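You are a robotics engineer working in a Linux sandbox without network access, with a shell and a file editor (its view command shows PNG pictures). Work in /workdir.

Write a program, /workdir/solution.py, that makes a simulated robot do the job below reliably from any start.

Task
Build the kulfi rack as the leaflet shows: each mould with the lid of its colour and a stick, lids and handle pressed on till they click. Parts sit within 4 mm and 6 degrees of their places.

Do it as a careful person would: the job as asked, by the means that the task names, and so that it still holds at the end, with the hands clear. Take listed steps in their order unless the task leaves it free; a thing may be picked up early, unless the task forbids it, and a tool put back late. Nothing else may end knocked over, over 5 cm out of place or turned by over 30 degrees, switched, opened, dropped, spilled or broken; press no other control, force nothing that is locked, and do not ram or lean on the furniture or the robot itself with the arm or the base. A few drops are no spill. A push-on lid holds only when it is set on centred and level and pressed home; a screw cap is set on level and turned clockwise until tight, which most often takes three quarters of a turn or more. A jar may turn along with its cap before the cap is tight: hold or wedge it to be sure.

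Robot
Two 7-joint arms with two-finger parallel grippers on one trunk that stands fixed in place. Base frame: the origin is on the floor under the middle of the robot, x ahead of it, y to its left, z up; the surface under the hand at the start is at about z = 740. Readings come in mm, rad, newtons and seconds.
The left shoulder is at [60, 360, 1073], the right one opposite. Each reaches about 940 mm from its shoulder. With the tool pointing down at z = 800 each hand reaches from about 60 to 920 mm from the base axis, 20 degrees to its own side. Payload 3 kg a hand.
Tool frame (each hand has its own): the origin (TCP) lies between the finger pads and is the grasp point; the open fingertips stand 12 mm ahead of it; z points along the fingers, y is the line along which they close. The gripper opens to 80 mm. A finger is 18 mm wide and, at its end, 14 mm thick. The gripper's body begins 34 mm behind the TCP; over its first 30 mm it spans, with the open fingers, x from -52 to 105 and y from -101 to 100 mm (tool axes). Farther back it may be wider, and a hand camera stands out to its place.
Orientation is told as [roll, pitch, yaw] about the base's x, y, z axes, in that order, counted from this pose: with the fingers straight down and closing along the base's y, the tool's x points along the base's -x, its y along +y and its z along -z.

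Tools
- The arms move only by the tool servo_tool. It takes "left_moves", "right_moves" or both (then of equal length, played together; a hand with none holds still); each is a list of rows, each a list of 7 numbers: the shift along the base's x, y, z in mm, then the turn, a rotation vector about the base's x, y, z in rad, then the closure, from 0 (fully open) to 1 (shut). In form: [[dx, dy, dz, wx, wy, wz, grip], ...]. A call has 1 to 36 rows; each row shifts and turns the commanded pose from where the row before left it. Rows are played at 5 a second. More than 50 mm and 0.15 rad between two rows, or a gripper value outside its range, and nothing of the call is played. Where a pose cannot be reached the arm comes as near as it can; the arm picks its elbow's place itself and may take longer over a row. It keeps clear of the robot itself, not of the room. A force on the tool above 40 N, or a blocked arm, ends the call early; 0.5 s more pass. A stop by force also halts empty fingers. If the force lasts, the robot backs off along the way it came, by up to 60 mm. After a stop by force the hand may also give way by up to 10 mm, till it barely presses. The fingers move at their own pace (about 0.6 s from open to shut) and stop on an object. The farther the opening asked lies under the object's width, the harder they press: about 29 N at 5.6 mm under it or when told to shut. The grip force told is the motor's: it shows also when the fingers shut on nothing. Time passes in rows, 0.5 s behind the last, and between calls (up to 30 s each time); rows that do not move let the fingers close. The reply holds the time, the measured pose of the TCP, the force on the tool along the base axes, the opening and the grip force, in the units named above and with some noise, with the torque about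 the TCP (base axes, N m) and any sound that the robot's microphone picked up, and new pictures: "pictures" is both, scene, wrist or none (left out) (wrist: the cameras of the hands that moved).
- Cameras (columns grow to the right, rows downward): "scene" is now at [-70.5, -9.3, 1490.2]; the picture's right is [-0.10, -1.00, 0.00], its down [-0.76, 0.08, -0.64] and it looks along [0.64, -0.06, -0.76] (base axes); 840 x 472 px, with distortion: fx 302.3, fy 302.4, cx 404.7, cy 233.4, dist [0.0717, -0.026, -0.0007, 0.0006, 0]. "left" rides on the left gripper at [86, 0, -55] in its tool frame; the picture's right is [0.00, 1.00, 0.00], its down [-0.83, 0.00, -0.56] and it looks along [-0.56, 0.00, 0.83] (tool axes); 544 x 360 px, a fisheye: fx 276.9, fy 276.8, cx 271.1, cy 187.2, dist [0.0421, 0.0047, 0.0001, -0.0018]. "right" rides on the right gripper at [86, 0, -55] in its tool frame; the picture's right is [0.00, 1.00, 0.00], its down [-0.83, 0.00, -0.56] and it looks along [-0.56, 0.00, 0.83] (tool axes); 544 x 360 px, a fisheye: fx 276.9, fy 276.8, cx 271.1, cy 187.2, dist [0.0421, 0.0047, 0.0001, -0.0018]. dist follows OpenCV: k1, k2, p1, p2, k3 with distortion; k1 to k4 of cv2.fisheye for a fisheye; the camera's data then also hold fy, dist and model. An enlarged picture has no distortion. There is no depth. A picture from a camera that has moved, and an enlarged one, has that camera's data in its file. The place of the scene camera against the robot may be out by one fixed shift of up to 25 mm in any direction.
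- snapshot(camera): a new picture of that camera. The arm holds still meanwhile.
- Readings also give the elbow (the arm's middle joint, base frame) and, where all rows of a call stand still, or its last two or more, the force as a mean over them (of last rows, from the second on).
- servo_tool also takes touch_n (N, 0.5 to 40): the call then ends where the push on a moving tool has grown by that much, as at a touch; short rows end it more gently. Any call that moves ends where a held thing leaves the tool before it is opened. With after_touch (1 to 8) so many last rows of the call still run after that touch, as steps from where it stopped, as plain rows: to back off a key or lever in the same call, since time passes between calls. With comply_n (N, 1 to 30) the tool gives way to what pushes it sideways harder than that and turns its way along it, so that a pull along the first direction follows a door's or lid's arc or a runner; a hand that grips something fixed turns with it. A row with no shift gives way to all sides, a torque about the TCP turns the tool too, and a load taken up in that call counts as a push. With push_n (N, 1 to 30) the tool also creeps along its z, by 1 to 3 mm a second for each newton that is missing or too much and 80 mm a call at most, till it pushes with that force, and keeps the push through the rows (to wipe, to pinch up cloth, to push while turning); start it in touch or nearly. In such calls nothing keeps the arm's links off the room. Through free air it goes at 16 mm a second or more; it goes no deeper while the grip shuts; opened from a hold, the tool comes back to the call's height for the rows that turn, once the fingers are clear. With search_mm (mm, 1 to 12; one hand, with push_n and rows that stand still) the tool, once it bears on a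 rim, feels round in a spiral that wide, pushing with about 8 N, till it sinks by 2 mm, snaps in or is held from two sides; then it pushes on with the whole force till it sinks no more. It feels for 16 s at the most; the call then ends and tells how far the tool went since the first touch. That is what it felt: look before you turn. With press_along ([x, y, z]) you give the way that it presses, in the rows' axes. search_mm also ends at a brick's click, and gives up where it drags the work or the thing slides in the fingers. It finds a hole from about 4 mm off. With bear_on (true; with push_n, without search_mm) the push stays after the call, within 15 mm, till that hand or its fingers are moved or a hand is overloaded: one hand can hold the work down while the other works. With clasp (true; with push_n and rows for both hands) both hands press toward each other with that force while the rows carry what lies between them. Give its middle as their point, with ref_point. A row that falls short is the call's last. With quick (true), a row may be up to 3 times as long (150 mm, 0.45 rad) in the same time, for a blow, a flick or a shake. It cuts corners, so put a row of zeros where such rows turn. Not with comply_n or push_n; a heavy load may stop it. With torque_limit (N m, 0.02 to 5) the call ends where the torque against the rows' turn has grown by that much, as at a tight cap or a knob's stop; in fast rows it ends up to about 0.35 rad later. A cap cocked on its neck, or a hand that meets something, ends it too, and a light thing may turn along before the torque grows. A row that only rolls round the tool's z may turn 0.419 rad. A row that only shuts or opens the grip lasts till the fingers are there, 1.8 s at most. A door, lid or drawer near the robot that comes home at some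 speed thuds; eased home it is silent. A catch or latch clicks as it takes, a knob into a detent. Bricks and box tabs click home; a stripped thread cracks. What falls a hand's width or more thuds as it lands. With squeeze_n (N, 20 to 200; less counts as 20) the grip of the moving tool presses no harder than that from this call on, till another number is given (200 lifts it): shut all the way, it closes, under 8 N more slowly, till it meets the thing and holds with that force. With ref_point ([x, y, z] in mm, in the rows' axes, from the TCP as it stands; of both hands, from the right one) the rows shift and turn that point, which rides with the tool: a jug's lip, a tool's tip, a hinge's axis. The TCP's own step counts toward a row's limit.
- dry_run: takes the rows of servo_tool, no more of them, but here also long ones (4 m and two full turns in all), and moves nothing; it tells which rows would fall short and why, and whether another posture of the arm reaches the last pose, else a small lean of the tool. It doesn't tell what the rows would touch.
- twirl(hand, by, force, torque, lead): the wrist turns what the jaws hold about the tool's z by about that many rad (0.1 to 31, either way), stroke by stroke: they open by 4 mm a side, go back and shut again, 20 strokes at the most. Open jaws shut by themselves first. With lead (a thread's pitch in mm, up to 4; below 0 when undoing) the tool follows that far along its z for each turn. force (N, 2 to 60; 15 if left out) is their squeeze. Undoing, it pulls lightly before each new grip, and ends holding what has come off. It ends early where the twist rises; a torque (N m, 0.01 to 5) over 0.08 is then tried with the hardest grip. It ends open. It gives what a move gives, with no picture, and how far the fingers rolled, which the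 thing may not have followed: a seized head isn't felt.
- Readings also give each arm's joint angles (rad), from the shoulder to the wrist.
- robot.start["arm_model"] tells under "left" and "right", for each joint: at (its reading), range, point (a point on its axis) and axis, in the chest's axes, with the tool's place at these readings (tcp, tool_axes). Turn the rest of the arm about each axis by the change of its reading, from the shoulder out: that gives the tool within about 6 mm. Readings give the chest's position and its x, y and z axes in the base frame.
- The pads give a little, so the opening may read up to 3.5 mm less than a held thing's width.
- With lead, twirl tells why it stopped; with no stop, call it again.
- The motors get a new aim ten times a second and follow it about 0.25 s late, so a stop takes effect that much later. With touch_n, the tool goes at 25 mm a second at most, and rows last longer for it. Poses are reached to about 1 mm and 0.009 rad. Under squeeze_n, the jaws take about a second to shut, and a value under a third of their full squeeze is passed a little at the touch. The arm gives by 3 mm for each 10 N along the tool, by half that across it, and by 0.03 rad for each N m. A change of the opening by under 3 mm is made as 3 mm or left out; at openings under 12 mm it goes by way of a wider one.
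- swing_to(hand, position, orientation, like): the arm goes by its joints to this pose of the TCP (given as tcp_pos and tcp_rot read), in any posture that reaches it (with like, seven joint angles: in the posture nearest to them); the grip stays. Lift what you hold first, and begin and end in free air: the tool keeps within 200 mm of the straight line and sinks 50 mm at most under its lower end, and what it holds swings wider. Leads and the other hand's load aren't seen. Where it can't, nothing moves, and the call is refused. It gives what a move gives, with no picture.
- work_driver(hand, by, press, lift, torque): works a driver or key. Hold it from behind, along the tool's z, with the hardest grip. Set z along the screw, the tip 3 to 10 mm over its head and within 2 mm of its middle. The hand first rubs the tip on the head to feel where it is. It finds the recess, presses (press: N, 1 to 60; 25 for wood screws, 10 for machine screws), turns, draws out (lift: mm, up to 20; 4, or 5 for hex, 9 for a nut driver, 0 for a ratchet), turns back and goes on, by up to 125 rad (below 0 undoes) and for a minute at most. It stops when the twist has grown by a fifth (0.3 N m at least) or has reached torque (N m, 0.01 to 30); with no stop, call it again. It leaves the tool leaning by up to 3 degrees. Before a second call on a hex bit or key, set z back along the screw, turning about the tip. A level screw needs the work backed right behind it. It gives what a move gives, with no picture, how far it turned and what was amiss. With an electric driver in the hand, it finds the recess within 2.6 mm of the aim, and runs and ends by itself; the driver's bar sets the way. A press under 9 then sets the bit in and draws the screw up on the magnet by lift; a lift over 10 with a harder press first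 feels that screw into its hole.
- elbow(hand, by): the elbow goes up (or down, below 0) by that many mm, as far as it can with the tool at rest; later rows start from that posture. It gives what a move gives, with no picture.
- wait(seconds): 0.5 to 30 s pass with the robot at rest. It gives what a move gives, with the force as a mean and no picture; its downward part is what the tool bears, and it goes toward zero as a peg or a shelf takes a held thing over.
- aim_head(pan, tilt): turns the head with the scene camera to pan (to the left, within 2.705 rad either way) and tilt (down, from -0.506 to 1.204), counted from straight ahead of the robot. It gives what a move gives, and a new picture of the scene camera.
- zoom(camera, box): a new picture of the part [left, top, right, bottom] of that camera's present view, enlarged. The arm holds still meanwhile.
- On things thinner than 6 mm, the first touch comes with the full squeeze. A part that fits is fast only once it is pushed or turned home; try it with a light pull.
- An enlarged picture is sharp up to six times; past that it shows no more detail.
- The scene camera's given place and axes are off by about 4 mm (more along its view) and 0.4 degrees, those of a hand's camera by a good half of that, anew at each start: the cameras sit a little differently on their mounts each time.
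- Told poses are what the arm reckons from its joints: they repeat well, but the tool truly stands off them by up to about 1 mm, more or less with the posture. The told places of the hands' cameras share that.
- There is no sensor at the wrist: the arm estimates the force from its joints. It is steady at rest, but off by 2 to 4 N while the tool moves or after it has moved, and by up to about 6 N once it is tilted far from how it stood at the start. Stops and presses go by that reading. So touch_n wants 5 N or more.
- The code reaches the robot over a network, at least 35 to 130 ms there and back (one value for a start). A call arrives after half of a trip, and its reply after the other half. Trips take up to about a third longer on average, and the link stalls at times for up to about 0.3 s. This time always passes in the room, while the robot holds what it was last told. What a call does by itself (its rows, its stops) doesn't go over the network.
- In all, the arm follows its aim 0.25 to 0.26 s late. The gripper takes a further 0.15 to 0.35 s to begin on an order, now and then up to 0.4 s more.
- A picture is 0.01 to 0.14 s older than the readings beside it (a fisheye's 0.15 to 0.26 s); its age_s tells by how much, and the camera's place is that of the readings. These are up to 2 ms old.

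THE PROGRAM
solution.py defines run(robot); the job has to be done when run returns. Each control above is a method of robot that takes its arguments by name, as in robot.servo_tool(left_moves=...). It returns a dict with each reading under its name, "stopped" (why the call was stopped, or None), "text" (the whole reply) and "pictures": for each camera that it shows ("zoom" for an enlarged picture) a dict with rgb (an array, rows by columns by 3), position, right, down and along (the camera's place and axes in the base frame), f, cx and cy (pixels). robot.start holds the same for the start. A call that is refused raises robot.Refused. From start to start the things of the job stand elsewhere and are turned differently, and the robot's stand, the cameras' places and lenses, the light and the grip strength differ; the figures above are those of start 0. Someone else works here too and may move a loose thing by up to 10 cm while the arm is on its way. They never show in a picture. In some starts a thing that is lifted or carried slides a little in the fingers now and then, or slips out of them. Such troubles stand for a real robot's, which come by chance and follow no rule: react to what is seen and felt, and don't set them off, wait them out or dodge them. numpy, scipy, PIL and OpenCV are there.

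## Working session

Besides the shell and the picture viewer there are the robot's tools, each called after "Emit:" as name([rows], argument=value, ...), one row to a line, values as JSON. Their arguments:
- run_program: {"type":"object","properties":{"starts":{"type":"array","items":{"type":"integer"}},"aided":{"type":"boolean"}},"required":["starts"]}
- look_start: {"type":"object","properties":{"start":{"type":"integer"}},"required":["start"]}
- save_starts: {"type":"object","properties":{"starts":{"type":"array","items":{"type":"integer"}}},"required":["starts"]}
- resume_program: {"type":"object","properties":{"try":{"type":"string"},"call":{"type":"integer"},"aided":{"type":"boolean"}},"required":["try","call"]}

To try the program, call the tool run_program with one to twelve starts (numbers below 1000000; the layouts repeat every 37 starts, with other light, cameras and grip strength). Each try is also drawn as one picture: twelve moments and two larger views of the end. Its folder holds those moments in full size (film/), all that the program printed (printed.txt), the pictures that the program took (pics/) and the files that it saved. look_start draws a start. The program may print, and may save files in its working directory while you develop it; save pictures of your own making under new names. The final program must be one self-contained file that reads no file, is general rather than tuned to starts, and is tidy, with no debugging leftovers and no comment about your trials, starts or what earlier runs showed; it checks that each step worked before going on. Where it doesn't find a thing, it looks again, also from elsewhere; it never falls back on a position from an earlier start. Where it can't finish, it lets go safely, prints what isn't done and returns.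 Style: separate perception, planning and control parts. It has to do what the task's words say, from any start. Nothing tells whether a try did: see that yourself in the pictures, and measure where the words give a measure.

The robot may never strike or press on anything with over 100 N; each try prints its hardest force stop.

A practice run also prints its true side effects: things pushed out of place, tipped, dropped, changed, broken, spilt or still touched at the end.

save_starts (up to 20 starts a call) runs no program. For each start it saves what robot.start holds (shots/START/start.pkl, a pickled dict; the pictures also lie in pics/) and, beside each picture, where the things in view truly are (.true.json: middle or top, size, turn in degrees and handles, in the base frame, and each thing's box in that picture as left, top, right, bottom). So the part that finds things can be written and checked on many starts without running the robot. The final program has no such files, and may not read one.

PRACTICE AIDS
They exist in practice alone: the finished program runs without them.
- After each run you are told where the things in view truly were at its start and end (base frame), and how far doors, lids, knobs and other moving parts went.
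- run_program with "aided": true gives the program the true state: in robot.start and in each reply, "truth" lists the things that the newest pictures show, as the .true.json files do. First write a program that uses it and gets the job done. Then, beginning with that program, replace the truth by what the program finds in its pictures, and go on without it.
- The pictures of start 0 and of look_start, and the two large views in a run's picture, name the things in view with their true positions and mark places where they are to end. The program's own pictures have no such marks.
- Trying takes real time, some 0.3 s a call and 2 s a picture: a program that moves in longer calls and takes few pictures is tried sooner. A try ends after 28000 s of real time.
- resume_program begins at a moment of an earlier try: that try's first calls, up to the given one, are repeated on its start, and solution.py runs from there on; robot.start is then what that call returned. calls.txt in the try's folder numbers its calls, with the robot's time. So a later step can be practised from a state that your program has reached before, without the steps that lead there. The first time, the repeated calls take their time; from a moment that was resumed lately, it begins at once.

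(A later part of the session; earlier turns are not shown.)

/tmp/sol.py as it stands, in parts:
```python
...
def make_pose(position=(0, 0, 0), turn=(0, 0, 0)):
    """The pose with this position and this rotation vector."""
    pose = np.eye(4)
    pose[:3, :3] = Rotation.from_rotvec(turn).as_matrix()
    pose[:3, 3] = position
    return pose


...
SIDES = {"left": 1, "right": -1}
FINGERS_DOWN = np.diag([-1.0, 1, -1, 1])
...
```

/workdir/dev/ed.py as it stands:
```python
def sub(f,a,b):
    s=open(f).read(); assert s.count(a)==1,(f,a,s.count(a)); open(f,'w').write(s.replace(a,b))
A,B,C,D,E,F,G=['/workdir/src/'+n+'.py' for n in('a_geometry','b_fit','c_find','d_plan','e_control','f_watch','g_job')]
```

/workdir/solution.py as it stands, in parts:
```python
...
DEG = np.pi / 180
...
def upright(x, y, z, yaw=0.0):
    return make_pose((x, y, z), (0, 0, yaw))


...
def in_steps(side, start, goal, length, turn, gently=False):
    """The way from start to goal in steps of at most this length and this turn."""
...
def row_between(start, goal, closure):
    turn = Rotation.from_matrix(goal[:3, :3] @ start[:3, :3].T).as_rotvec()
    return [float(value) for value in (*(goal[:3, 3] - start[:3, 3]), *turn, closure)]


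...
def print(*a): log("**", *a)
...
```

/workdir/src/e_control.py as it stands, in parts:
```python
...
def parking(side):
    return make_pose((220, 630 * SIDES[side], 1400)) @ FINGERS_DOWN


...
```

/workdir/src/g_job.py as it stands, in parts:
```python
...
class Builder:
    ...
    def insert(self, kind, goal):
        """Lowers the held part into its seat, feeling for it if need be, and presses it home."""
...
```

Emit:
run_program(starts=[35,22,23,24,27,28,29,30,31,32,34], aided=true)

```text
start 35: the program ran to its end; ended at 535 s after 306 calls; force stops 0; side effects: none; picture: runs/026_start35/film.png
truly, at the start (base frame, mm): kulfi rack base middle [530.0, 344.0, 753.0], turned -74.0 degrees; rack post middle [543.0, 109.0, 782.0], turned -86.0 degrees; rack post middle [549.0, 37.0, 782.0], turned -86.0 degrees; holed deck middle [363.0, 337.0, 762.0], turned -92.0 degrees; orange kulfi mould middle [483.0, 560.0, 782.0], turned 168.0 degrees; bamboo stick middle [582.0, 130.0, 810.0], turned -86.0 degrees; green kulfi mould middle [434.0, 640.0, 782.0], turned 175.0 degrees; bamboo stick middle [585.0, 94.0, 810.0], turned -86.0 degrees; pink kulfi mould middle [591.0, 583.0, 782.0], turned -35.0 degrees; bamboo stick middle [587.0, 58.0, 810.0], turned -86.0 degrees; purple kulfi mould middle [365.0, 577.0, 782.0], turned -119.0 degrees; bamboo stick middle [590.0, 22.0, 810.0], turned -86.0 degrees; orange mould lid middle [761.0, 73.0, 749.0], turned 65.0 degrees; green mould lid middle [341.0, 92.0, 749.0], turned -178.0 degrees; pink mould lid middle [454.0, 64.0, 749.0], turned -176.0 degrees; purple mould lid middle [424.0, 150.0, 749.0], turned -109.0 degrees
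truly, at the end (base frame, mm): kulfi rack base middle [530.0, 344.0, 753.0], turned -74.0 degrees; rack post middle [497.0, 462.0, 784.0], turned 172.0 degrees; rack post middle [563.0, 228.0, 784.0], turned 172.0 degrees; holed deck middle [346.0, 337.0, 762.0], turned -91.0 degrees; orange kulfi mould middle [483.0, 560.0, 782.0], turned 168.0 degrees; bamboo stick middle [582.0, 131.0, 810.0], turned -86.0 degrees; green kulfi mould middle [434.0, 640.0, 782.0], turned 175.0 degrees; bamboo stick middle [585.0, 95.0, 810.0], turned -86.0 degrees; pink kulfi mould middle [591.0, 583.0, 782.0], turned -35.0 degrees; bamboo stick middle [587.0, 59.0, 810.0], turned -86.0 degrees; purple kulfi mould middle [365.0, 577.0, 782.0], turned -119.0 degrees; bamboo stick middle [590.0, 23.0, 810.0], turned -86.0 degrees; orange mould lid middle [761.0, 73.0, 749.0], turned 65.0 degrees; green mould lid middle [341.0, 92.0, 749.0], turned -178.0 degrees; pink mould lid middle [454.0, 64.0, 749.0], turned -176.0 degrees; purple mould lid middle [424.0, 150.0, 749.0], turned -109.0 degrees
  523 ** Giving up: the next step can't be done
  535 ** Not done: deck, orange mould, green mould, pink mould, purple mould, orange lid, green lid, pink lid,

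start 22: the program ran to its end; ended at 790 s after 407 calls; force stops 0; side effects: none; picture: runs/026_start22/film.png
truly, at the start (base frame, mm): kulfi rack base middle [646.0, -117.0, 753.0], turned -116.0 degrees; rack post middle [505.0, -293.0, 782.0], turned -141.0 degrees; rack post middle [449.0, -339.0, 782.0], turned -141.0 degrees; holed deck middle [500.0, -6.0, 762.0], turned -130.0 degrees; orange kulfi mould middle [699.0, 137.0, 782.0], turned -153.0 degrees; bamboo stick middle [544.0, -313.0, 810.0], turned -141.0 degrees; green kulfi mould middle [798.0, 156.0, 782.0], turned 115.0 degrees; bamboo stick middle [516.0, -336.0, 810.0], turned -141.0 degrees; pink kulfi mould middle [764.0, 51.0, 782.0], turned 101.0 degrees; bamboo stick middle [489.0, -358.0, 810.0], turned -141.0 degrees; purple kulfi mould middle [841.0, 69.0, 782.0], turned -49.0 degrees; bamboo stick middle [461.0, -381.0, 810.0], turned -141.0 degrees; orange mould lid middle [386.0, -200.0, 749.0], turned -175.0 degrees; green mould lid middle [372.0, -314.0, 749.0], turned 110.0 degrees; pink mould lid middle [600.0, -497.0, 749.0], turned -89.0 degrees; purple mould lid middle [297.0, -230.0, 749.0], turned 102.0 degrees
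truly, at the end (base frame, mm): kulfi rack base middle [646.0, -117.0, 753.0], turned -116.0 degrees; rack post middle [700.0, -8.0, 784.0], turned 11.0 degrees; holed deck middle [646.0, -118.0, 800.0], turned 64.0 degrees; orange kulfi mould middle [680.0, -45.0, 792.0], turned -152.0 degrees; bamboo stick middle [635.0, -142.0, 817.0], turned -133.0 degrees; green kulfi mould middle [659.0, -92.0, 792.0], turned 124.0 degrees; bamboo stick middle [658.0, -93.0, 817.0], turned -132.0 degrees; pink kulfi mould middle [635.0, -142.0, 792.0], turned 108.0 degrees; purple kulfi mould middle [609.0, -190.0, 792.0], turned -112.0 degrees; bamboo stick middle [609.0, -191.0, 817.0], turned -138.0 degrees; orange mould lid middle [680.0, -45.0, 837.0], turned -171.0 degrees; green mould lid middle [659.0, -92.0, 837.0], turned 133.0 degrees; pink mould lid middle [635.0, -142.0, 837.0], turned -34.0 degrees; purple mould lid middle [609.0, -190.0, 837.0], turned 105.0 degrees; bow handle middle [646.0, -117.0, 859.0], turned -116.0 degrees
  416 ** untwist right [-144.    57.4  148.    95.   -36.7  131.6   -9.1]
  790 ** The rack is built.

start 23: the program ran to its end; ended at 846 s after 424 calls; force stops 0; side effects: none; picture: runs/026_start23/film.png
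truly, at the start (base frame, mm): kulfi rack base middle [505.0, 86.0, 753.0], turned -92.0 degrees; rack post middle [562.0, -119.0, 782.0], turned -91.0 degrees; rack post middle [561.0, -191.0, 782.0], turned -91.0 degrees; holed deck middle [378.0, 141.0, 762.0], turned -89.0 degrees; orange kulfi mould middle [590.0, 273.0, 782.0], turned 106.0 degrees; bamboo stick middle [602.0, -101.0, 810.0], turned -91.0 degrees; green kulfi mould middle [599.0, 170.0, 782.0], turned 136.0 degrees; bamboo stick middle [602.0, -137.0, 810.0], turned -91.0 degrees; pink kulfi mould middle [358.0, 325.0, 782.0], turned 117.0 degrees; bamboo stick middle [602.0, -173.0, 810.0], turned -91.0 degrees; purple kulfi mould middle [589.0, 342.0, 782.0], turned 53.0 degrees; bamboo stick middle [601.0, -209.0, 810.0], turned -91.0 degrees; orange mould lid middle [377.0, -69.0, 749.0], turned -42.0 degrees; green mould lid middle [760.0, -148.0, 749.0], turned -2.0 degrees; pink mould lid middle [423.0, -172.0, 749.0], turned 9.0 degrees; purple mould lid middle [334.0, -160.0, 749.0], turned 169.0 degrees
truly, at the end (base frame, mm): kulfi rack base middle [505.0, 86.0, 753.0], turned -91.0 degrees; rack post middle [508.0, 208.0, 784.0], turned 110.0 degrees; rack post middle [502.0, -36.0, 784.0], turned -99.0 degrees; holed deck middle [505.0, 86.0, 800.0], turned 89.0 degrees; orange kulfi mould middle [506.0, 166.0, 792.0], turned 136.0 degrees; bamboo stick middle [506.0, 167.0, 817.0], turned -86.0 degrees; green kulfi mould middle [507.0, 113.0, 792.0], turned 136.0 degrees; bamboo stick middle [504.0, 3.0, 817.0], turned -89.0 degrees; pink kulfi mould middle [504.0, 59.0, 792.0], turned 73.0 degrees; bamboo stick middle [503.0, 58.0, 817.0], turned -89.0 degrees; purple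 kulfi mould middle [504.0, 4.0, 792.0], turned 47.0 degrees; bamboo stick middle [506.0, 113.0, 818.0], turned -85.0 degrees; orange mould lid middle [506.0, 166.0, 837.0], turned -93.0 degrees; green mould lid middle [507.0, 113.0, 837.0], turned 37.0 degrees; pink mould lid middle [504.0, 59.0, 837.0], turned 5.0 degrees; purple mould lid middle [504.0, 4.0, 837.0], turned -177.0 degrees
  159 ** untwist right [ 153.   -48.1 -121.4   85.3  -42.2   70.7   -2.7]
  240 ** untwist left [-145.5   56.9  148.    95.5  -36.2  130.8   -9.9]
  343 ** untwist right [-145.3   56.7  147.9   95.1  -36.2  131.2  -10.1]
  846 ** The rack is built.

start 24: the program ran to its end; ended at 686 s after 250 calls; force stops 0; side effects: none; picture: runs/026_start24/film.png
truly, at the start (base frame, mm): kulfi rack base middle [645.0, -88.0, 753.0], turned -135.0 degrees; rack post middle [520.0, -268.0, 782.0], turned -138.0 degrees; rack post middle [466.0, -317.0, 782.0], turned -138.0 degrees; holed deck middle [529.0, 8.0, 762.0], turned -128.0 degrees; orange kulfi mould middle [644.0, 159.0, 782.0], turned -28.0 degrees; bamboo stick middle [560.0, -286.0, 810.0], turned -138.0 degrees; green kulfi mould middle [799.0, 60.0, 782.0], turned 106.0 degrees; bamboo stick middle [533.0, -310.0, 810.0], turned -138.0 degrees; pink kulfi mould middle [743.0, 127.0, 782.0], turned -176.0 degrees; bamboo stick middle [507.0, -334.0, 810.0], turned -138.0 degrees; purple kulfi mould middle [730.0, 219.0, 782.0], turned -80.0 degrees; bamboo stick middle [480.0, -358.0, 810.0], turned -138.0 degrees; orange mould lid middle [429.0, -213.0, 749.0], turned -13.0 degrees; green mould lid middle [352.0, -149.0, 749.0], turned 104.0 degrees; pink mould lid middle [382.0, -285.0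, 749.0], turned -31.0 degrees; purple mould lid middle [595.0, -346.0, 749.0], turned 146.0 degrees
truly, at the end (base frame, mm): kulfi rack base middle [645.0, -88.0, 753.0], turned -135.0 degrees; rack post middle [732.0, -1.0, 784.0], turned -23.0 degrees; rack post middle [559.0, -174.0, 784.0], turned 23.0 degrees; holed deck middle [646.0, -87.0, 800.0], turned 45.0 degrees; orange kulfi mould middle [599.0, 88.0, 766.0], turned -34.0 degrees; bamboo stick middle [560.0, -286.0, 810.0], turned -138.0 degrees; green kulfi mould middle [666.0, -69.0, 792.0], turned 102.0 degrees; bamboo stick middle [533.0, -311.0, 810.0], turned -138.0 degrees; pink kulfi mould middle [628.0, -106.0, 792.0], turned -177.0 degrees; bamboo stick middle [506.0, -335.0, 810.0], turned -138.0 degrees; purple kulfi mould middle [590.0, -145.0, 792.0], turned -104.0 degrees; bamboo stick middle [480.0, -359.0, 810.0], turned -138.0 degrees; orange mould lid middle [429.0, -213.0, 749.0], turned -13.0 degrees; green mould lid middle [352.0, -149.0, 749.0], turned 104.0 degrees; pink mould lid middle [382.0, -285.0, 749.0], turned -31.0 degrees; purple mould lid middle [595.0, -346.0, 749.0], turned 146.0 degrees
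  637 ** untwist left [  4.4 -26.6  13.1 134.7   6.4  71.5  14.1]
  658 ** orange mould: no part can be brought there
  658 ** untwist left [  4.4 -26.6  13.1 134.7   6.4  71.5  14.1]
  680 ** orange mould: no part can be brought there
  680 ** Giving up: the next step can't be done
  686 ** Not done: orange mould, orange lid, green lid, pink lid, purple lid, orange stick, green stick, pink

start 27: the program ran to its end; ended at 861 s after 431 calls; force stops 0; side effects: none; picture: runs/026_start27/film.png
truly, at the start (base frame, mm): kulfi rack base middle [736.0, 33.0, 753.0], turned 30.0 degrees; rack post middle [587.0, -116.0, 782.0], turned -130.0 degrees; rack post middle [541.0, -172.0, 782.0], turned -130.0 degrees; holed deck middle [587.0, 130.0, 762.0], turned -133.0 degrees; orange kulfi mould middle [728.0, 268.0, 782.0], turned -100.0 degrees; bamboo stick middle [629.0, -128.0, 810.0], turned -130.0 degrees; green kulfi mould middle [859.0, 313.0, 782.0], turned -69.0 degrees; bamboo stick middle [606.0, -156.0, 810.0], turned -130.0 degrees; pink kulfi mould middle [943.0, 241.0, 782.0], turned 45.0 degrees; bamboo stick middle [583.0, -184.0, 810.0], turned -130.0 degrees; purple kulfi mould middle [913.0, 149.0, 782.0], turned -15.0 degrees; bamboo stick middle [560.0, -211.0, 810.0], turned -130.0 degrees; orange mould lid middle [443.0, -29.0, 749.0], turned 166.0 degrees; green mould lid middle [399.0, -110.0, 749.0], turned -151.0 degrees; pink mould lid middle [673.0, -319.0, 749.0], turned -32.0 degrees; purple mould lid middle [708.0, -195.0, 749.0], turned 37.0 degrees
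truly, at the end (base frame, mm): kulfi rack base middle [736.0, 33.0, 753.0], turned 30.0 degrees; rack post middle [630.0, -28.0, 784.0], turned 52.0 degrees; rack post middle [841.0, 95.0, 784.0], turned -127.0 degrees; holed deck middle [736.0, 33.0, 800.0], turned 30.0 degrees; orange kulfi mould middle [806.0, 73.0, 792.0], turned -83.0 degrees; bamboo stick middle [806.0, 74.0, 817.0], turned -74.0 degrees; green kulfi mould middle [760.0, 46.0, 792.0], turned -59.0 degrees; bamboo stick middle [666.0, -8.0, 817.0], turned -126.0 degrees; pink kulfi mould middle [714.0, 20.0, 792.0], turned 120.0 degrees; bamboo stick middle [713.0, 20.0, 817.0], turned -127.0 degrees; purple kulfi mould middle [666.0, -8.0, 792.0], turned 58.0 degrees; bamboo stick middle [759.0, 46.0, 817.0], turned -127.0 degrees; orange mould lid middle [806.0, 73.0, 837.0], turned -163.0 degrees; green mould lid middle [760.0, 46.0, 837.0], turned 168.0 degrees; pink mould lid middle [714.0, 20.0, 837.0], turned -25.0 degrees; purple mould lid middle [666.0, -8.0, 837.0], turned 12.0 degrees
  159 ** untwist right [ 122.6  -25.  -114.8  117.8  -28.    54.6   22.7]
  329 ** untwist right [-145.1   57.   147.9   95.2  -36.2  130.9   -9.8]
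  861 ** The rack is built.

start 28: the program ran to its end; ended at 767 s after 399 calls; force stops 0; side effects: none; picture: runs/026_start28/film.png
truly, at the start (base frame, mm): kulfi rack base middle [596.0, 76.0, 753.0], turned 113.0 degrees; rack post middle [581.0, -172.0, 782.0], turned -108.0 degrees; rack post middle [558.0, -241.0, 782.0], turned -108.0 degrees; holed deck middle [404.0, 21.0, 762.0], turned -87.0 degrees; orange kulfi mould middle [646.0, 308.0, 782.0], turned -168.0 degrees; bamboo stick middle [624.0, -168.0, 810.0], turned -108.0 degrees; green kulfi mould middle [383.0, 299.0, 782.0], turned -59.0 degrees; bamboo stick middle [613.0, -202.0, 810.0], turned -108.0 degrees; pink kulfi mould middle [563.0, 327.0, 782.0], turned -60.0 degrees; bamboo stick middle [602.0, -236.0, 810.0], turned -108.0 degrees; purple kulfi mould middle [482.0, 346.0, 782.0], turned -123.0 degrees; bamboo stick middle [590.0, -270.0, 810.0], turned -108.0 degrees; orange mould lid middle [484.0, -279.0, 749.0], turned -84.0 degrees; green mould lid middle [459.0, -185.0, 749.0], turned 1.0 degrees; pink mould lid middle [794.0, -198.0, 749.0], turned -102.0 degrees; purple mould lid middle [710.0, -217.0, 749.0], turned -123.0 degrees
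truly, at the end (base frame, mm): kulfi rack base middle [596.0, 76.0, 753.0], turned 113.0 degrees; rack post middle [643.0, -36.0, 784.0], turned -54.0 degrees; rack post middle [549.0, 189.0, 784.0], turned -105.0 degrees; holed deck middle [596.0, 76.0, 800.0], turned 113.0 degrees; orange kulfi mould middle [565.0, 150.0, 792.0], turned -169.0 degrees; bamboo stick middle [627.0, 2.0, 817.0], turned -119.0 degrees; green kulfi mould middle [586.0, 102.0, 792.0], turned -78.0 degrees; bamboo stick middle [605.0, 51.0, 817.0], turned -112.0 degrees; pink kulfi mould middle [605.0, 52.0, 792.0], turned -79.0 degrees; bamboo stick middle [586.0, 101.0, 817.0], turned -107.0 degrees; purple kulfi mould middle [626.0, 2.0, 792.0], turned -131.0 degrees; bamboo stick middle [565.0, 150.0, 817.0], turned -107.0 degrees; orange mould lid middle [565.0, 150.0, 837.0], turned -63.0 degrees; green mould lid middle [586.0, 102.0, 837.0], turned 15.0 degrees; pink mould lid middle [605.0, 52.0, 837.0], turned -73.0 degrees; purple mould lid middle [626.0, 2.0, 837.0], turned -121.0 degrees
  767 ** The rack is built.

start 29: the program ran to its end; ended at 857 s after 410 calls; force stops 0; side effects: none; picture: runs/026_start29/film.png
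truly, at the start (base frame, mm): kulfi rack base middle [725.0, -5.0, 753.0], turned -129.0 degrees; rack post middle [582.0, -146.0, 782.0], turned -136.0 degrees; rack post middle [530.0, -196.0, 782.0], turned -136.0 degrees; holed deck middle [603.0, 73.0, 762.0], turned -133.0 degrees; orange kulfi mould middle [783.0, 204.0, 782.0], turned -44.0 degrees; bamboo stick middle [623.0, -162.0, 810.0], turned -136.0 degrees; green kulfi mould middle [802.0, 315.0, 782.0], turned 146.0 degrees; bamboo stick middle [597.0, -187.0, 810.0], turned -136.0 degrees; pink kulfi mould middle [866.0, 182.0, 782.0], turned 87.0 degrees; bamboo stick middle [571.0, -212.0, 810.0], turned -136.0 degrees; purple kulfi mould middle [917.0, 124.0, 782.0], turned -51.0 degrees; bamboo stick middle [545.0, -237.0, 810.0], turned -136.0 degrees; orange mould lid middle [391.0, -134.0, 749.0], turned -66.0 degrees; green mould lid middle [442.0, -69.0, 749.0], turned -132.0 degrees; pink mould lid middle [446.0, -189.0, 749.0], turned -156.0 degrees; purple mould lid middle [397.0, -3.0, 749.0], turned 88.0 degrees
truly, at the end (base frame, mm): kulfi rack base middle [725.0, -5.0, 753.0], turned -129.0 degrees; rack post middle [648.0, -100.0, 784.0], turned 88.0 degrees; rack post middle [801.0, 90.0, 784.0], turned -76.0 degrees; holed deck middle [725.0, -5.0, 800.0], turned 51.0 degrees; orange kulfi mould middle [775.0, 58.0, 792.0], turned -43.0 degrees; bamboo stick middle [675.0, -69.0, 817.0], turned -139.0 degrees; green kulfi mould middle [743.0, 16.0, 792.0], turned 170.0 degrees; bamboo stick middle [708.0, -26.0, 817.0], turned -138.0 degrees; pink kulfi mould middle [708.0, -26.0, 792.0], turned 173.0 degrees; bamboo stick middle [742.0, 17.0, 817.0], turned -138.0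 degrees; purple kulfi mould middle [675.0, -68.0, 792.0], turned 38.0 degrees; bamboo stick middle [775.0, 57.0, 817.0], turned -138.0 degrees; orange mould lid middle [775.0, 58.0, 837.0], turned -118.0 degrees; green mould lid middle [743.0, 16.0, 837.0], turned -147.0 degrees; pink mould lid middle [708.0, -26.0, 837.0], turned -158.0 degrees; purple mould lid middle [675.0, -68.0, 837.0], turned 81.0 degrees
  207 ** untwist right [-93.4 -43.6 124.7 130.6  25.2  17.   56.8]
  322 ** untwist right [-145.3   56.7  147.9   95.1  -36.2  131.1   -9.7]
  348 ** untwist left [ 147.8  -72.3 -111.3   77.9  -64.    68.1  -31.1]
  857 ** The rack is built.

start 30: the program ran to its end; ended at 795 s after 415 calls; force stops 0; side effects: none; picture: runs/026_start30/film.png
truly, at the start (base frame, mm): kulfi rack base middle [699.0, -13.0, 753.0], turned -137.0 degrees; rack post middle [633.0, -255.0, 782.0], turned -112.0 degrees; rack post middle [606.0, -321.0, 782.0], turned -112.0 degrees; holed deck middle [606.0, 80.0, 762.0], turned -135.0 degrees; orange kulfi mould middle [799.0, 282.0, 782.0], turned 82.0 degrees; bamboo stick middle [677.0, -253.0, 810.0], turned -112.0 degrees; green kulfi mould middle [827.0, 128.0, 782.0], turned 97.0 degrees; bamboo stick middle [663.0, -286.0, 810.0], turned -112.0 degrees; pink kulfi mould middle [894.0, 195.0, 782.0], turned 171.0 degrees; bamboo stick middle [650.0, -320.0, 810.0], turned -112.0 degrees; purple kulfi mould middle [743.0, 227.0, 782.0], turned -173.0 degrees; bamboo stick middle [636.0, -353.0, 810.0], turned -112.0 degrees; orange mould lid middle [415.0, -120.0, 749.0], turned 92.0 degrees; green mould lid middle [450.0, -21.0, 749.0], turned 41.0 degrees; pink mould lid middle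 [548.0, -214.0, 749.0], turned 45.0 degrees; purple mould lid middle [537.0, -136.0, 749.0], turned -46.0 degrees
truly, at the end (base frame, mm): kulfi rack base middle [699.0, -13.0, 753.0], turned -137.0 degrees; rack post middle [788.0, 71.0, 784.0], turned 7.0 degrees; rack post middle [611.0, -97.0, 784.0], turned -39.0 degrees; holed deck middle [700.0, -13.0, 800.0], turned 43.0 degrees; orange kulfi mould middle [760.0, 42.0, 792.0], turned 69.0 degrees; bamboo stick middle [759.0, 42.0, 817.0], turned -110.0 degrees; green kulfi mould middle [720.0, 5.0, 792.0], turned 178.0 degrees; bamboo stick middle [720.0, 5.0, 817.0], turned -108.0 degrees; pink kulfi mould middle [681.0, -32.0, 792.0], turned -99.0 degrees; bamboo stick middle [641.0, -69.0, 817.0], turned -113.0 degrees; purple kulfi mould middle [642.0, -69.0, 792.0], turned 162.0 degrees; bamboo stick middle [680.0, -32.0, 818.0], turned -111.0 degrees; orange mould lid middle [760.0, 42.0, 837.0], turned 72.0 degrees; green mould lid middle [720.0, 5.0, 837.0], turned 41.0 degrees; pink mould lid middle [681.0, -32.0, 837.0], turned 45.0 degrees; purple mould lid middle [642.0, -69.0, 837.0], turned -44.0 degrees
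  148 ** untwist right [ 111.   -25.8 -103.4  123.6  -31.5   54.5  -14.4]
  293 ** untwist right [-146.2   56.5  147.8   95.4  -35.6  130.4  -10.5]
  795 ** The rack is built.

start 31: the program ran to its end; ended at 873 s after 455 calls; force stops 0; side effects: none; picture: runs/026_start31/film.png
truly, at the start (base frame, mm): kulfi rack base middle [671.0, 14.0, 753.0], turned -131.0 degrees; rack post middle [640.0, -218.0, 782.0], turned -110.0 degrees; rack post middle [615.0, -286.0, 782.0], turned -110.0 degrees; holed deck middle [555.0, 128.0, 762.0], turned -134.0 degrees; orange kulfi mould middle [785.0, 273.0, 782.0], turned 69.0 degrees; bamboo stick middle [684.0, -216.0, 810.0], turned -110.0 degrees; green kulfi mould middle [692.0, 262.0, 782.0], turned 132.0 degrees; bamboo stick middle [671.0, -249.0, 810.0], turned -110.0 degrees; pink kulfi mould middle [921.0, 195.0, 782.0], turned -68.0 degrees; bamboo stick middle [659.0, -283.0, 810.0], turned -110.0 degrees; purple kulfi mould middle [790.0, 185.0, 782.0], turned -41.0 degrees; bamboo stick middle [646.0, -317.0, 810.0], turned -110.0 degrees; orange mould lid middle [441.0, -72.0, 749.0], turned 32.0 degrees; green mould lid middle [382.0, -24.0, 749.0], turned -57.0 degrees; pink mould lid middle [568.0, -171.0, 749.0], turned 9.0 degrees; purple mould lid middle [486.0, -136.0, 749.0], turned -66.0 degrees
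truly, at the end (base frame, mm): kulfi rack base middle [671.0, 14.0, 753.0], turned -131.0 degrees; rack post middle [752.0, 106.0, 784.0], turned -9.0 degrees; rack post middle [591.0, -77.0, 784.0], turned -109.0 degrees; holed deck middle [672.0, 14.0, 800.0], turned 49.0 degrees; orange kulfi mould middle [726.0, 75.0, 792.0], turned 71.0 degrees; bamboo stick middle [618.0, -47.0, 817.0], turned -110.0 degrees; green kulfi mould middle [691.0, 34.0, 792.0], turned 94.0 degrees; bamboo stick middle [653.0, -8.0, 817.0], turned -110.0 degrees; pink kulfi mould middle [653.0, -7.0, 792.0], turned -131.0 degrees; bamboo stick middle [691.0, 33.0, 817.0], turned -103.0 degrees; purple kulfi mould middle [617.0, -47.0, 792.0], turned -35.0 degrees; bamboo stick middle [726.0, 74.0, 817.0], turned -110.0 degrees; orange mould lid middle [726.0, 75.0, 837.0], turned 24.0 degrees; green mould lid middle [691.0, 34.0, 837.0], turned -64.0 degrees; pink mould lid middle [653.0, -7.0, 837.0], turned 13.0 degrees; purple mould lid middle [617.0, -47.0, 837.0], turned -63.0 degrees
  291 ** untwist right [-144.7   57.3  148.1   95.4  -36.4  131.1   -9.3]
  390 ** pink mould: the pink mould slipped out of the fingers
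  390 ** locate pink mould [921.7 193.6 895. ]
  408 ** located pink mould True [863.5 155.2 758.5] lean 85
  504 ** untwist left [  7.4  29.6  -8.4 125.3 131.6  61.4  22.1]
  873 ** The rack is built.

start 32: the program ran to its end; ended at 817 s after 428 calls; force stops 0; side effects: none; picture: runs/026_start32/film.png
truly, at the start (base frame, mm): kulfi rack base middle [749.0, -92.0, 753.0], turned -135.0 degrees; rack post middle [591.0, -289.0, 782.0], turned -131.0 degrees; rack post middle [544.0, -344.0, 782.0], turned -131.0 degrees; holed deck middle [591.0, 7.0, 762.0], turned -135.0 degrees; orange kulfi mould middle [910.0, 46.0, 782.0], turned 83.0 degrees; bamboo stick middle [633.0, -302.0, 810.0], turned -131.0 degrees; green kulfi mould middle [718.0, 163.0, 782.0], turned -38.0 degrees; bamboo stick middle [610.0, -329.0, 810.0], turned -131.0 degrees; pink kulfi mould middle [812.0, 112.0, 782.0], turned -77.0 degrees; bamboo stick middle [586.0, -356.0, 810.0], turned -131.0 degrees; purple kulfi mould middle [797.0, 214.0, 782.0], turned 157.0 degrees; bamboo stick middle [563.0, -383.0, 810.0], turned -131.0 degrees; orange mould lid middle [413.0, -239.0, 749.0], turned 16.0 degrees; green mould lid middle [431.0, -114.0, 749.0], turned 89.0 degrees; pink mould lid middle [502.0, -274.0, 749.0], turned 96.0 degrees; purple mould lid middle [570.0, -192.0, 749.0], turned -129.0 degrees
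truly, at the end (base frame, mm): kulfi rack base middle [749.0, -92.0, 753.0], turned -135.0 degrees; rack post middle [663.0, -178.0, 784.0], turned -98.0 degrees; rack post middle [836.0, -6.0, 784.0], turned -53.0 degrees; holed deck middle [749.0, -92.0, 800.0], turned 45.0 degrees; orange kulfi mould middle [807.0, -33.0, 792.0], turned 80.0 degrees; bamboo stick middle [806.0, -34.0, 817.0], turned -122.0 degrees; green kulfi mould middle [769.0, -73.0, 792.0], turned -8.0 degrees; bamboo stick middle [730.0, -112.0, 818.0], turned -127.0 degrees; pink kulfi mould middle [730.0, -111.0, 792.0], turned -78.0 degrees; bamboo stick middle [692.0, -151.0, 817.0], turned -132.0 degrees; purple kulfi mould middle [692.0, -150.0, 792.0], turned 165.0 degrees; bamboo stick middle [768.0, -73.0, 817.0], turned -114.0 degrees; orange mould lid middle [807.0, -33.0, 837.0], turned 115.0 degrees; green mould lid middle [769.0, -73.0, 837.0], turned 85.0 degrees; pink mould lid middle [730.0, -111.0, 837.0], turned 83.0 degrees; purple mould lid middle [692.0, -150.0, 837.0], turned -128.0 degrees
  166 ** untwist right [-118.6  -27.   128.2  152.     0.5   -8.4   49.3]
  292 ** untwist right [-144.9   57.2  147.9   95.1  -36.2  131.1   -9.5]
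  656 ** green stick: the stick slipped out of the fingers
  657 ** locate stick [ 561.6 -383.5  853.7]
  671 ** located stick True [ 562.4 -382.1  809.3] lean 0
  817 ** The rack is built.

start 34: the program ran to its end; ended at 1106 s after 547 calls; force stops 0; side effects: none; picture: runs/026_start34/film.png
truly, at the start (base frame, mm): kulfi rack base middle [606.0, -9.0, 753.0], turned -95.0 degrees; rack post middle [597.0, -236.0, 782.0], turned -79.0 degrees; rack post middle [610.0, -307.0, 782.0], turned -79.0 degrees; holed deck middle [467.0, -3.0, 762.0], turned -92.0 degrees; orange kulfi mould middle [669.0, 205.0, 782.0], turned 128.0 degrees; bamboo stick middle [633.0, -211.0, 810.0], turned -79.0 degrees; green kulfi mould middle [544.0, 257.0, 782.0], turned -160.0 degrees; bamboo stick middle [639.0, -246.0, 810.0], turned -79.0 degrees; pink kulfi mould middle [691.0, 279.0, 782.0], turned 104.0 degrees; bamboo stick middle [646.0, -282.0, 810.0], turned -79.0 degrees; purple kulfi mould middle [469.0, 247.0, 782.0], turned -29.0 degrees; bamboo stick middle [653.0, -317.0, 810.0], turned -79.0 degrees; orange mould lid middle [433.0, -310.0, 749.0], turned 68.0 degrees; green mould lid middle [446.0, -214.0, 749.0], turned 170.0 degrees; pink mould lid middle [524.0, -300.0, 749.0], turned 146.0 degrees; purple mould lid middle [517.0, -214.0, 749.0], turned 78.0 degrees
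truly, at the end (base frame, mm): kulfi rack base middle [606.0, -9.0, 753.0], turned -95.0 degrees; rack post middle [595.0, -131.0, 784.0], turned 142.0 degrees; rack post middle [617.0, 112.0, 784.0], turned 24.0 degrees; holed deck middle [606.0, -9.0, 800.0], turned 85.0 degrees; orange kulfi mould middle [613.0, 72.0, 792.0], turned 145.0 degrees; bamboo stick middle [599.0, -90.0, 817.0], turned -78.0 degrees; green kulfi mould middle [608.0, 18.0, 792.0], turned 25.0 degrees; bamboo stick middle [603.0, -36.0, 818.0], turned -81.0 degrees; pink kulfi mould middle [603.0, -35.0, 792.0], turned 134.0 degrees; bamboo stick middle [608.0, 17.0, 817.0], turned -75.0 degrees; purple kulfi mould middle [599.0, -89.0, 792.0], turned -5.0 degrees; bamboo stick middle [613.0, 72.0, 817.0], turned -85.0 degrees; orange mould lid middle [613.0, 72.0, 837.0], turned 62.0 degrees; green mould lid middle [608.0, 18.0, 837.0], turned -173.0 degrees; pink mould lid middle [603.0, -35.0, 837.0], turned 148.0 degrees; purple mould lid middle [599.0, -89.0, 837.0], turned 84.0 degrees
  645 ** locate orange lid [ 432.7 -309.9  749.6]
  664 ** located orange lid True [ 462.1 -316.7  749.5] lean 0
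  981 ** handle: the handle does not click
 1008 ** handle: the handle does not go in
 1033 ** handle: the handle does not go in
 1106 ** The rack is built.
```

```bash
cd /workdir; python3 - <<'E'
import sys; sys.path.insert(0,'dev')
from ed import *
sub(E,"return make_pose((220, 630 * SIDES[side], 1400)) @ FINGERS_DOWN","return make_pose((360, 460 * SIDES[side], 1400)) @ FINGERS_DOWN")
E
grep -m3 "dry_run" runs/026_start35/log.txt | cut -c1-250; grep "\*\*\|STEP" runs/026_start24/log.txt | cut -c1-150 | head -14; awk '/STEP handle/{f=1} f' runs/026_start34/log.txt | cut -c1-160 | head -75
```

```text
  278    #122 dry_run right hand would fall short: row 10, 11, 12, 13, 14, 15, 16, 17, 18, 19, 20 (row 10: the arm would meet the other arm; short by 0.0 mm and 0.349 rad; another posture of the arm reaches the last pose)
  278    #123 dry_run right hand would fall short: row 10, 11, 12, 13, 14, 15, 16, 17, 18, 19, 20 (row 10: the arm would meet the other arm; short by 0.0 mm and 0.349 rad; another posture of the arm reaches the last pose)
  306    #143 dry_run right hand would fall short: row 9, 10, 11, 12, 13, 14, 15, 16, 17, 18, 19, 20, 21 (row 9: the arm would meet the other arm; short by 0.0 mm and 0.14 rad; another posture of the arm reaches the last pose)
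  169 STEP left post r-21:10 [ 519.2 -268.7  781.7]
  210 STEP right post r-21:13 [ 465.8 -317.   781.7]
  253 ** untwist right [ 123.9  -69.9 -105.3  120.8  -57.1   60.8  -77.5]
  262 STEP deck r-24:18 [528.5   8.2 764.5]
  311 ** untwist right [-143.6   57.9  148.2   95.1  -36.9  131.7   -8.6]
  328 STEP orange mould l-7:3 [643.3 158.3 782.6]
  336 ** untwist left [-113.6  -38.8  129.8  114.    49.3   43.1  -60.3]
  359 ** orange mould: the orange mould slipped out of the fingers
  361 ** locate orange mould [644.5 159.1 830.2]
  373 ** located orange mould True [599.6  88.9 765. ] lean 84
  378 STEP green mould l+21:4 [798.1  59.8 782.6]
  412 STEP pink mould l+7:5 [743.  128.6 782.6]
  445 STEP purple mould l+7:5 [729.7 219.6 782.7]
  479 ** untwist left [ 32.6  49.8  17.4  72.3 -19.9  65.7 -36. ]
  928 STEP handle r-7:2 [513.2  -4.4 804.3]
  931    #466 r 7  [599.8 -47.4 975.4] [-0.2  0.2 79.8] F [-1.  -1.5  1.7] gap 80.0
  931  fit221 sight deck q0.77 d [-1.8 -0.2  0.1] lean 0.1 dyaw 0.7 ERR [ 0.2 -0.2  0.4] tilt 0
  935    #468 r 9  [512.8  -4.2 955.9] [-24.1  -6.2  91.6] F [2.7 1.2 1.6] gap 49.9
  935  fit222 sight handle q0.71 d [ 0.5 -0.4  0. ] lean 0.1 dyaw -0.1
  937    #470 r 7  [514.1  -4.8 881.1] [-24.1  -6.2  91.5] F [-0.1 -0.5 -0.1] gap 35.9
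  939    #471 r 6 {'touch_n': 10} [513.9  -4.6 851.9] [-24.1  -6.2  91.5] F [ 0.3 -1.4  0.4] gap 35.9
  940    #472 r 2  [514.   -4.6 852. ] [-24.1  -6.2  91.5] F [ 0.3 -1.4  0.6] gap 35.9
  942    #473 r 3  [514.   -4.6 852. ] [-24.1  -6.2  91.5] F [ 0.3 -1.6  0.6] gap 15.2
  944    #474 r 7  [514.3  -4.6 900.2] [-24.1  -6.2  91.5] F [ 1.1 -0.6  0.1] gap 15.2
  946    #476 r 10  [604.9  -8.8 951.3] [-24.2  -6.3  88.1] F [ 1.4 -1.8  1. ] gap 15.2
  946  fit223 measure_hold handle q0.43 d [ 0.9  1.1 -1. ] lean 1.5 dyaw 0.1
  946  fit224 measure_hold handle q0.55 d [-1.1  5.6  5.2] lean 9.9 dyaw 5.0
  946  fit225 sight pink lid q0.91 d [ 0.4 -0.4  0.1] lean 0.0 dyaw -0.0 ERR [ 0.3 -0.7  0.1] tilt 0
  950    #479 r 6  [606.9  -6.7 920.9] [-24.6   3.5  82.9] F [ 0.1 -2.1  0.5] gap 15.2
  952    #480 r 12 {'touch_n': 9} [606.9  -5.4 914.7] [-24.9   3.7  83. ] F [ 0.6 -0.8  1.2] gap 15.2 stopped in row 8 (right hand): TOUCH
  969    #481 r 3 {'push_n': 12, 'search_mm': 4, 'press_along': [0, 0, -1]} [608.2  -5.9 906.9] [-25.2   1.   84.6] F [-0.7 -3.2 10.6] gap 15.2 the right tool w
  972    #482 r 11 {'touch_n': 20} [608.9  -6.2 906.7] [-25.2   1.   84.4] F [-0.2 -2.6  6. ] gap 15.2 stopped in row 8 (right hand): TOUCH
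  973    #483 r 2  [607.5  -5.7 907. ] [-25.4   1.   84.7] F [ 0.8 -3.1  4. ] gap 15.2
  976    #484 r 13 {'touch_n': 27} [607.9  -5.8 906.8] [-25.5   0.9  84.6] F [-0.7 -2.1  3.2] gap 15.2 stopped in row 11 (right hand): TOUCH
  976    #485 r 2  [607.7  -5.5 907. ] [-25.3   0.9  84.8] F [ 0.6 -2.4  2.2] gap 15.2
  980    #486 r 15 {'touch_n': 33} [608.9  -5.5 906. ] [-25.5   1.   84.8] F [ 0.  -3.2  5. ] gap 15.2 stopped in row 14 (right hand): TOUCH
  981    #487 r 2  [608.5  -5.4 906.1] [-25.2   1.   84.7] F [ 1.1 -3.   4.2] gap 15.2
  981 ** handle: the handle does not click
  983    #488 r 6  [607.7  -5.1 947. ] [-25.    1.1  84.8] F [-0.4 -0.7 -0.2] gap 15.2
  984    #490 r 5  [605.7  -6.1 946.5] [-24.    3.7  83. ] F [ 0.1 -2.4  0. ] gap 15.2
  984  fit226 measure_hold handle q0.69 d [ 0.6 -1.3 -1.4] lean 2.5 dyaw -1.5
  984  fit227 measure_hold handle q0.73 d [0.7 4.3 2. ] lean 3.5 dyaw 3.0
  984  fit228 sight pink lid q0.89 d [-0.1  0.4  0.1] lean 0.0 dyaw 0.0 ERR [ 0.2 -0.3  0.2] tilt 0
  987    #493 r 3  [605.4  -6.9 922.6] [-23.8   1.2  84.7] F [ 0.5 -1.5  1.5] gap 15.2
  988    #494 r 2  [605.5  -6.9 923.3] [-24.3   1.2  84.7] F [ 0.3 -1.2  0.9] gap 15.2
  989    #495 r 2  [605.6  -7.  923.2] [-24.3   1.2  84.6] F [ 0.2 -1.4  0.9] gap 15.2
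  991    #496 r 13 {'touch_n': 9} [606.2  -6.3 920.7] [-24.1   0.8  84.6] F [ 0.4 -2.9  0.6] gap 15.2 stopped in row 6 (right hand): TOUCH
 1008    #497 r 3 {'push_n': 12, 'search_mm': 4, 'press_along': [0, 0, -1]} [605.9  -5.6 920.3] [-24.3   1.   84.8] F [ 0.1 -1.4  6.9] gap 15.2 the right tool w
 1008 ** handle: the handle does not go in
 1009    #498 r 5  [606.2  -5.9 944.3] [-24.3   1.   84.7] F [-1.8 -0.3 -0.1] gap 15.2
 1011    #500 r 4  [605.4  -6.9 947.6] [-24.3   1.5  84.3] F [ 0.8 -0.5  2. ] gap 15.2
 1011  fit229 measure_hold handle q0.72 d [ 0.2  1.1 -0.1] lean 0.5 dyaw 0.6
 1011  fit230 measure_hold handle q0.74 d [-0.3  5.8  2.7] lean 0.6 dyaw 3.9
 1011  fit231 sight pink lid q0.88 d [ 0.2 -0.1 -0. ] lean 0.0 dyaw -0.0 ERR [ 0.5 -0.4  0.2] tilt 0
 1014    #503 r 3  [605.1  -7.9 922.5] [-23.9   2.   84.3] F [ 1.6 -1.1 -0.3] gap 15.2
 1014    #504 r 2  [605.1  -7.8 923.3] [-24.4   2.   83.8] F [ 0.7 -1.2 -0.8] gap 15.2
 1015    #505 r 2  [605.7  -7.9 923.1] [-24.4   2.   83.8] F [ 0.5 -1.4 -1. ] gap 15.2
 1018    #506 r 13 {'touch_n': 9} [606.1  -6.6 913.9] [-24.3   2.1  83.8] F [0.9 2.  0.1] gap 15.2 stopped in row 9 (right hand): TOUCH
 1033    #507 r 3 {'push_n': 12, 'search_mm': 4, 'press_along': [0, 0, -1]} [609.2   1.5 912.2] [-24.6   1.9  85.5] F [-1.  -5.6  5.3] gap 15.2 the right tool w
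 1033 ** handle: the handle does not go in
 1035    #508 r 6  [608.1   3.8 945.2] [-24.1   2.2  85.9] F [ 1.  -2.3 -1.6] gap 15.2
 1038    #510 r 12  [513.9  -3.2 893.8] [-24.1   1.9  87.5] F [-0.9 -1.1  1. ] gap 15.2
 1038  fit232 measure_hold handle q0.75 d [-0.4 -3.9  0.6] lean 4.4 dyaw -2.1
 1038  fit233 measure_hold handle q0.79 d [-1.1  1.1  3.7] lean 5.1 dyaw 1.6
 1041    #512 r 4  [513.7  -3.3 888.2] [-24.5  -2.5  89.4] F [-0.5 -0.8 -0.4] gap 15.2
 1043    #513 r 7 {'touch_n': 9} [513.8  -3.3 853.3] [-24.5  -2.5  89.8] F [-0.1 -1.5 -0.2] gap 15.2
 1044    #514 r 6 {'touch_n': 7} [514.4  -3.4 849.5] [-24.5  -2.7  89.8] F [-0.1 -2.3  1.3] gap 15.2 stopped in row 6 (right hand): TOUCH
 1045    #515 r 2  [513.1  -3.3 850.3] [-24.5  -2.5  89.8] F [-0.4 -2.2 -0.6] gap 15.2
 1047    #516 r 3  [513.9  -3.1 850.2] [-24.5  -2.5  89.9] F [-0.9 -2.1  0.8] gap 36.3
 1048    #517 r 5  [513.3  -3.8 880.5] [-24.5  -2.5  89.9] F [-0.2  0.1  0.6] gap 36.3
 1050    #518 r 7  [513.9  -3.7 953.4] [-24.5  -2.5  89.8] F [ 0.2 -0.6  0.4] gap 36.3
 1050  fit234 sees_in_place handle q0.70 d [-0.6  0.7 -0.1] lean 0.3 dyaw -0.0
 1058    #521 r 35  [ 219.9 -629.7 1400.1] [-0.1  0.  -0.1] F [ 0.4 -0.1  2.2] gap 36.3
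 1058 STEP handle l-7:2 [513.7  -4.8 804.3]
 1067    #524 l 35  [598.3  31.3 975.3] [ -0.3  -0.2 -80.2] F [-0.3 -0.3 -0.7] gap 80.0
 1067  fit235 sight deck q0.77 d [ 0.1 -0.7 -0. ] lean 0.1 dyaw -0.4 ERR [-0.7  0.1  0.4] tilt 0
 1070    #526 l 9  [513.8  -4.9 955.9] [ 23.9  -6.2 -94.5] F [ 0.9 -0.3  0.1] gap 49.9
 1070  fit236 sight handle q0.70 d [-1.6  1.6 -0. ] lean 0.0 dyaw -0.4
 1073    #528 l 7  [512.2  -2.8 880.6] [ 24.   -6.6 -94.9] F [-1.3  0.9 -0.5] gap 35.9
 1075    #529 l 6 {'touch_n': 10} [512.3  -3.2 851.8] [ 23.9  -6.6 -94.9] F [-1.3  0.2 -0.9] gap 35.9
 1076    #530 l 2  [512.5  -3.1 852.2] [ 23.9  -6.6 -94.9] F [-1.1  0.  -0.8] gap 35.9
 1078    #531 l 3  [512.5  -3.2 852.1] [ 23.9  -6.1 -94.9] F [-1.1  0.2 -0.6] gap 15.2
 1080    #532 l 7  [511.7  -2.8 900.1] [ 24.3  -6.1 -95. ] F [-1.2  0.5 -2. ] gap 15.2
 1082    #534 l 10  [605.1  -9.2 951.1] [ 23.8  -6.2 -98.1] F [-0.6 -1.3 -1.9] gap 15.2
 1082  fit237 measure_hold handle q0.67 d [-0.5  0.7  0.6] lean 0.2 dyaw -0.1
 1082  fit238 measure_hold handle q0.67 d [-0.6  1.   0.8] lean 0.3 dyaw -0.0
 1082  fit239 sight green lid q0.87 d [0.4 0.6 0. ] lean 0.0 dyaw 0.0 ERR [-0.4  0.6  0. ] tilt 0
 1085    #537 l 4  [605.9 -10.  925. ] [ 23.8  -6.2 -98.1] F [-1.6 -0.5 -1.9] gap 15.2
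 1088    #538 l 12 {'touch_n': 9} [605.6  -9.5 908.5] [ 24.1  -6.3 -98.4] F [-1.  -1.  -0.4] gap 15.2 stopped in row 12 (left hand): TOUCH
```

```bash
cd /workdir; cat > dev/x_35.py <<'E'

def run(robot):
    start = dict(robot.start)
    P = make_pose(start["right_tcp_pos"], Rotation.from_euler("xyz", start["right_tcp_rot"]).as_rotvec()) @ FINGERS_DOWN
    print(P[:3,3], np.degrees(start["right_joint angles"]).round(), np.degrees(start["left_joint angles"]).round(), start["right_elbow"])
    for pitch in (-21, -24.5, -28):
      for z in (850, 880, 900, 920):
        out = []
        for x, yaw in ((346, 0), (346, 5), (380, 0), (380, 8), (420, 0), (420, 10), (470, 0), (470, 16), (530, 16)):
            G = upright(x, 338, z, yaw * DEG) @ make_pose(turn=(0, pitch * DEG, 0)) @ FINGERS_DOWN
            poses = in_steps("right", P, G, 40, 0.1)
            t = robot.dry_run(right_moves=[row_between(a, b, 0.5) for a, b in zip([P, *poses], poses)])["text"]
            out.append("%d/%d:%s" % (x, yaw, "ok" if "short" not in t else t.split("short by")[1].split(";")[0].replace(" mm and ", "|").replace(" rad", "").strip()[:10]))
        print(pitch, z, *out)
E
cat src/*.py dev/x_35.py > solution.py; grep -n "STEP deck\|#12[01] " runs/024_start35/log.txt | head -4 | cut -c1-100
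```

```text
162:  240 STEP deck r-21/:96 ASIDE [345.6 337.1 760. ] [362.6 336.7 764.5]
182:  276    #121 dry_run right hand would fall short: row 10, 11, 12, 13, 14, 15, 16, 17, 18, 19, 2
184:  276 STEP deck r-14:92 ASIDE [345.6 337.1 760. ] [345.6 337.1 764.5]
205:  305 STEP deck r-14:92 ASIDE [345.6 337.1 760. ] [345.6 337.1 764.5]
```

Emit:
resume_program(try="024_start35", call=120)

```text
start 35: the program ran to its end; ended at 291 s after 108 calls; force stops 0; side effects: none; picture: runs/027_start35/film.png
truly, at the start (base frame, mm): kulfi rack base middle [530.0, 344.0, 753.0], turned -74.0 degrees; rack post middle [543.0, 109.0, 782.0], turned -86.0 degrees; rack post middle [549.0, 37.0, 782.0], turned -86.0 degrees; holed deck middle [363.0, 337.0, 762.0], turned -92.0 degrees; orange kulfi mould middle [483.0, 560.0, 782.0], turned 168.0 degrees; bamboo stick middle [582.0, 130.0, 810.0], turned -86.0 degrees; green kulfi mould middle [434.0, 640.0, 782.0], turned 175.0 degrees; bamboo stick middle [585.0, 94.0, 810.0], turned -86.0 degrees; pink kulfi mould middle [591.0, 583.0, 782.0], turned -35.0 degrees; bamboo stick middle [587.0, 58.0, 810.0], turned -86.0 degrees; purple kulfi mould middle [365.0, 577.0, 782.0], turned -119.0 degrees; bamboo stick middle [590.0, 22.0, 810.0], turned -86.0 degrees; orange mould lid middle [761.0, 73.0, 749.0], turned 65.0 degrees; green mould lid middle [341.0, 92.0, 749.0], turned -178.0 degrees; pink mould lid middle [454.0, 64.0, 749.0], turned -176.0 degrees; purple mould lid middle [424.0, 150.0, 749.0], turned -109.0 degrees
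truly, at the end (base frame, mm): kulfi rack base middle [530.0, 344.0, 753.0], turned -74.0 degrees; rack post middle [497.0, 462.0, 784.0], turned 173.0 degrees; rack post middle [563.0, 227.0, 784.0], turned 173.0 degrees; holed deck middle [346.0, 337.0, 762.0], turned -91.0 degrees; orange kulfi mould middle [483.0, 560.0, 782.0], turned 168.0 degrees; bamboo stick middle [582.0, 130.0, 810.0], turned -86.0 degrees; green kulfi mould middle [434.0, 640.0, 782.0], turned 175.0 degrees; bamboo stick middle [585.0, 94.0, 810.0], turned -86.0 degrees; pink kulfi mould middle [591.0, 583.0, 782.0], turned -35.0 degrees; bamboo stick middle [587.0, 58.0, 810.0], turned -86.0 degrees; purple kulfi mould middle [365.0, 577.0, 782.0], turned -119.0 degrees; bamboo stick middle [590.0, 22.0, 810.0], turned -86.0 degrees; orange mould lid middle [761.0, 73.0, 749.0], turned 65.0 degrees; green mould lid middle [341.0, 92.0, 749.0], turned -178.0 degrees; pink mould lid middle [454.0, 64.0, 749.0], turned -176.0 degrees; purple mould lid middle [424.0, 150.0, 749.0], turned -109.0 degrees
[346.6 336.4 874. ] [ 59.  48.  17.  79. -41.  54.  95.] [-26. -32.   4.  99.   2. 113. -22.] [189.0, -100.0, 1224.0]
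-21 850 346/0:ok 346/5:ok 380/0:ok 380/8:ok 420/0:ok 420/10:ok 470/0:ok 470/16:ok 530/16:ok
-21 880 346/0:ok 346/5:ok 380/0:ok 380/8:ok 420/0:ok 420/10:ok 470/0:ok 470/16:ok 530/16:ok
-21 900 346/0:ok 346/5:ok 380/0:ok 380/8:ok 420/0:ok 420/10:ok 470/0:ok 470/16:ok 530/16:ok
-21 920 346/0:ok 346/5:ok 380/0:ok 380/8:ok 420/0:ok 420/10:ok 470/0:ok 470/16:ok 530/16:ok
-24.5 850 346/0:ok 346/5:ok 380/0:ok 380/8:ok 420/0:ok 420/10:ok 470/0:ok 470/16:ok 530/16:ok
-24.5 880 346/0:ok 346/5:ok 380/0:ok 380/8:ok 420/0:ok 420/10:ok 470/0:ok 470/16:ok 530/16:ok
-24.5 900 346/0:ok 346/5:ok 380/0:ok 380/8:ok 420/0:ok 420/10:ok 470/0:ok 470/16:ok 530/16:ok
-24.5 920 346/0:ok 346/5:ok 380/0:ok 380/8:ok 420/0:ok 420/10:ok 470/0:ok 470/16:ok 530/16:ok
-28 850 346/0:ok 346/5:ok 380/0:ok 380/8:ok 420/0:ok 420/10:ok 470/0:ok 470/16:ok 530/16:ok
-28 880 346/0:ok 346/5:ok 380/0:ok 380/8:ok 420/0:ok 420/10:ok 470/0:ok 470/16:ok 530/16:ok
-28 900 346/0:ok 346/5:ok 380/0:ok 380/8:ok 420/0:ok 420/10:ok 470/0:ok 470/16:ok 530/16:ok
-28 920 346/0:ok 346/5:ok 380/0:ok 380/8:ok 420/0:ok 420/10:ok 470/0:ok 470/16:ok 530/16:ok
```

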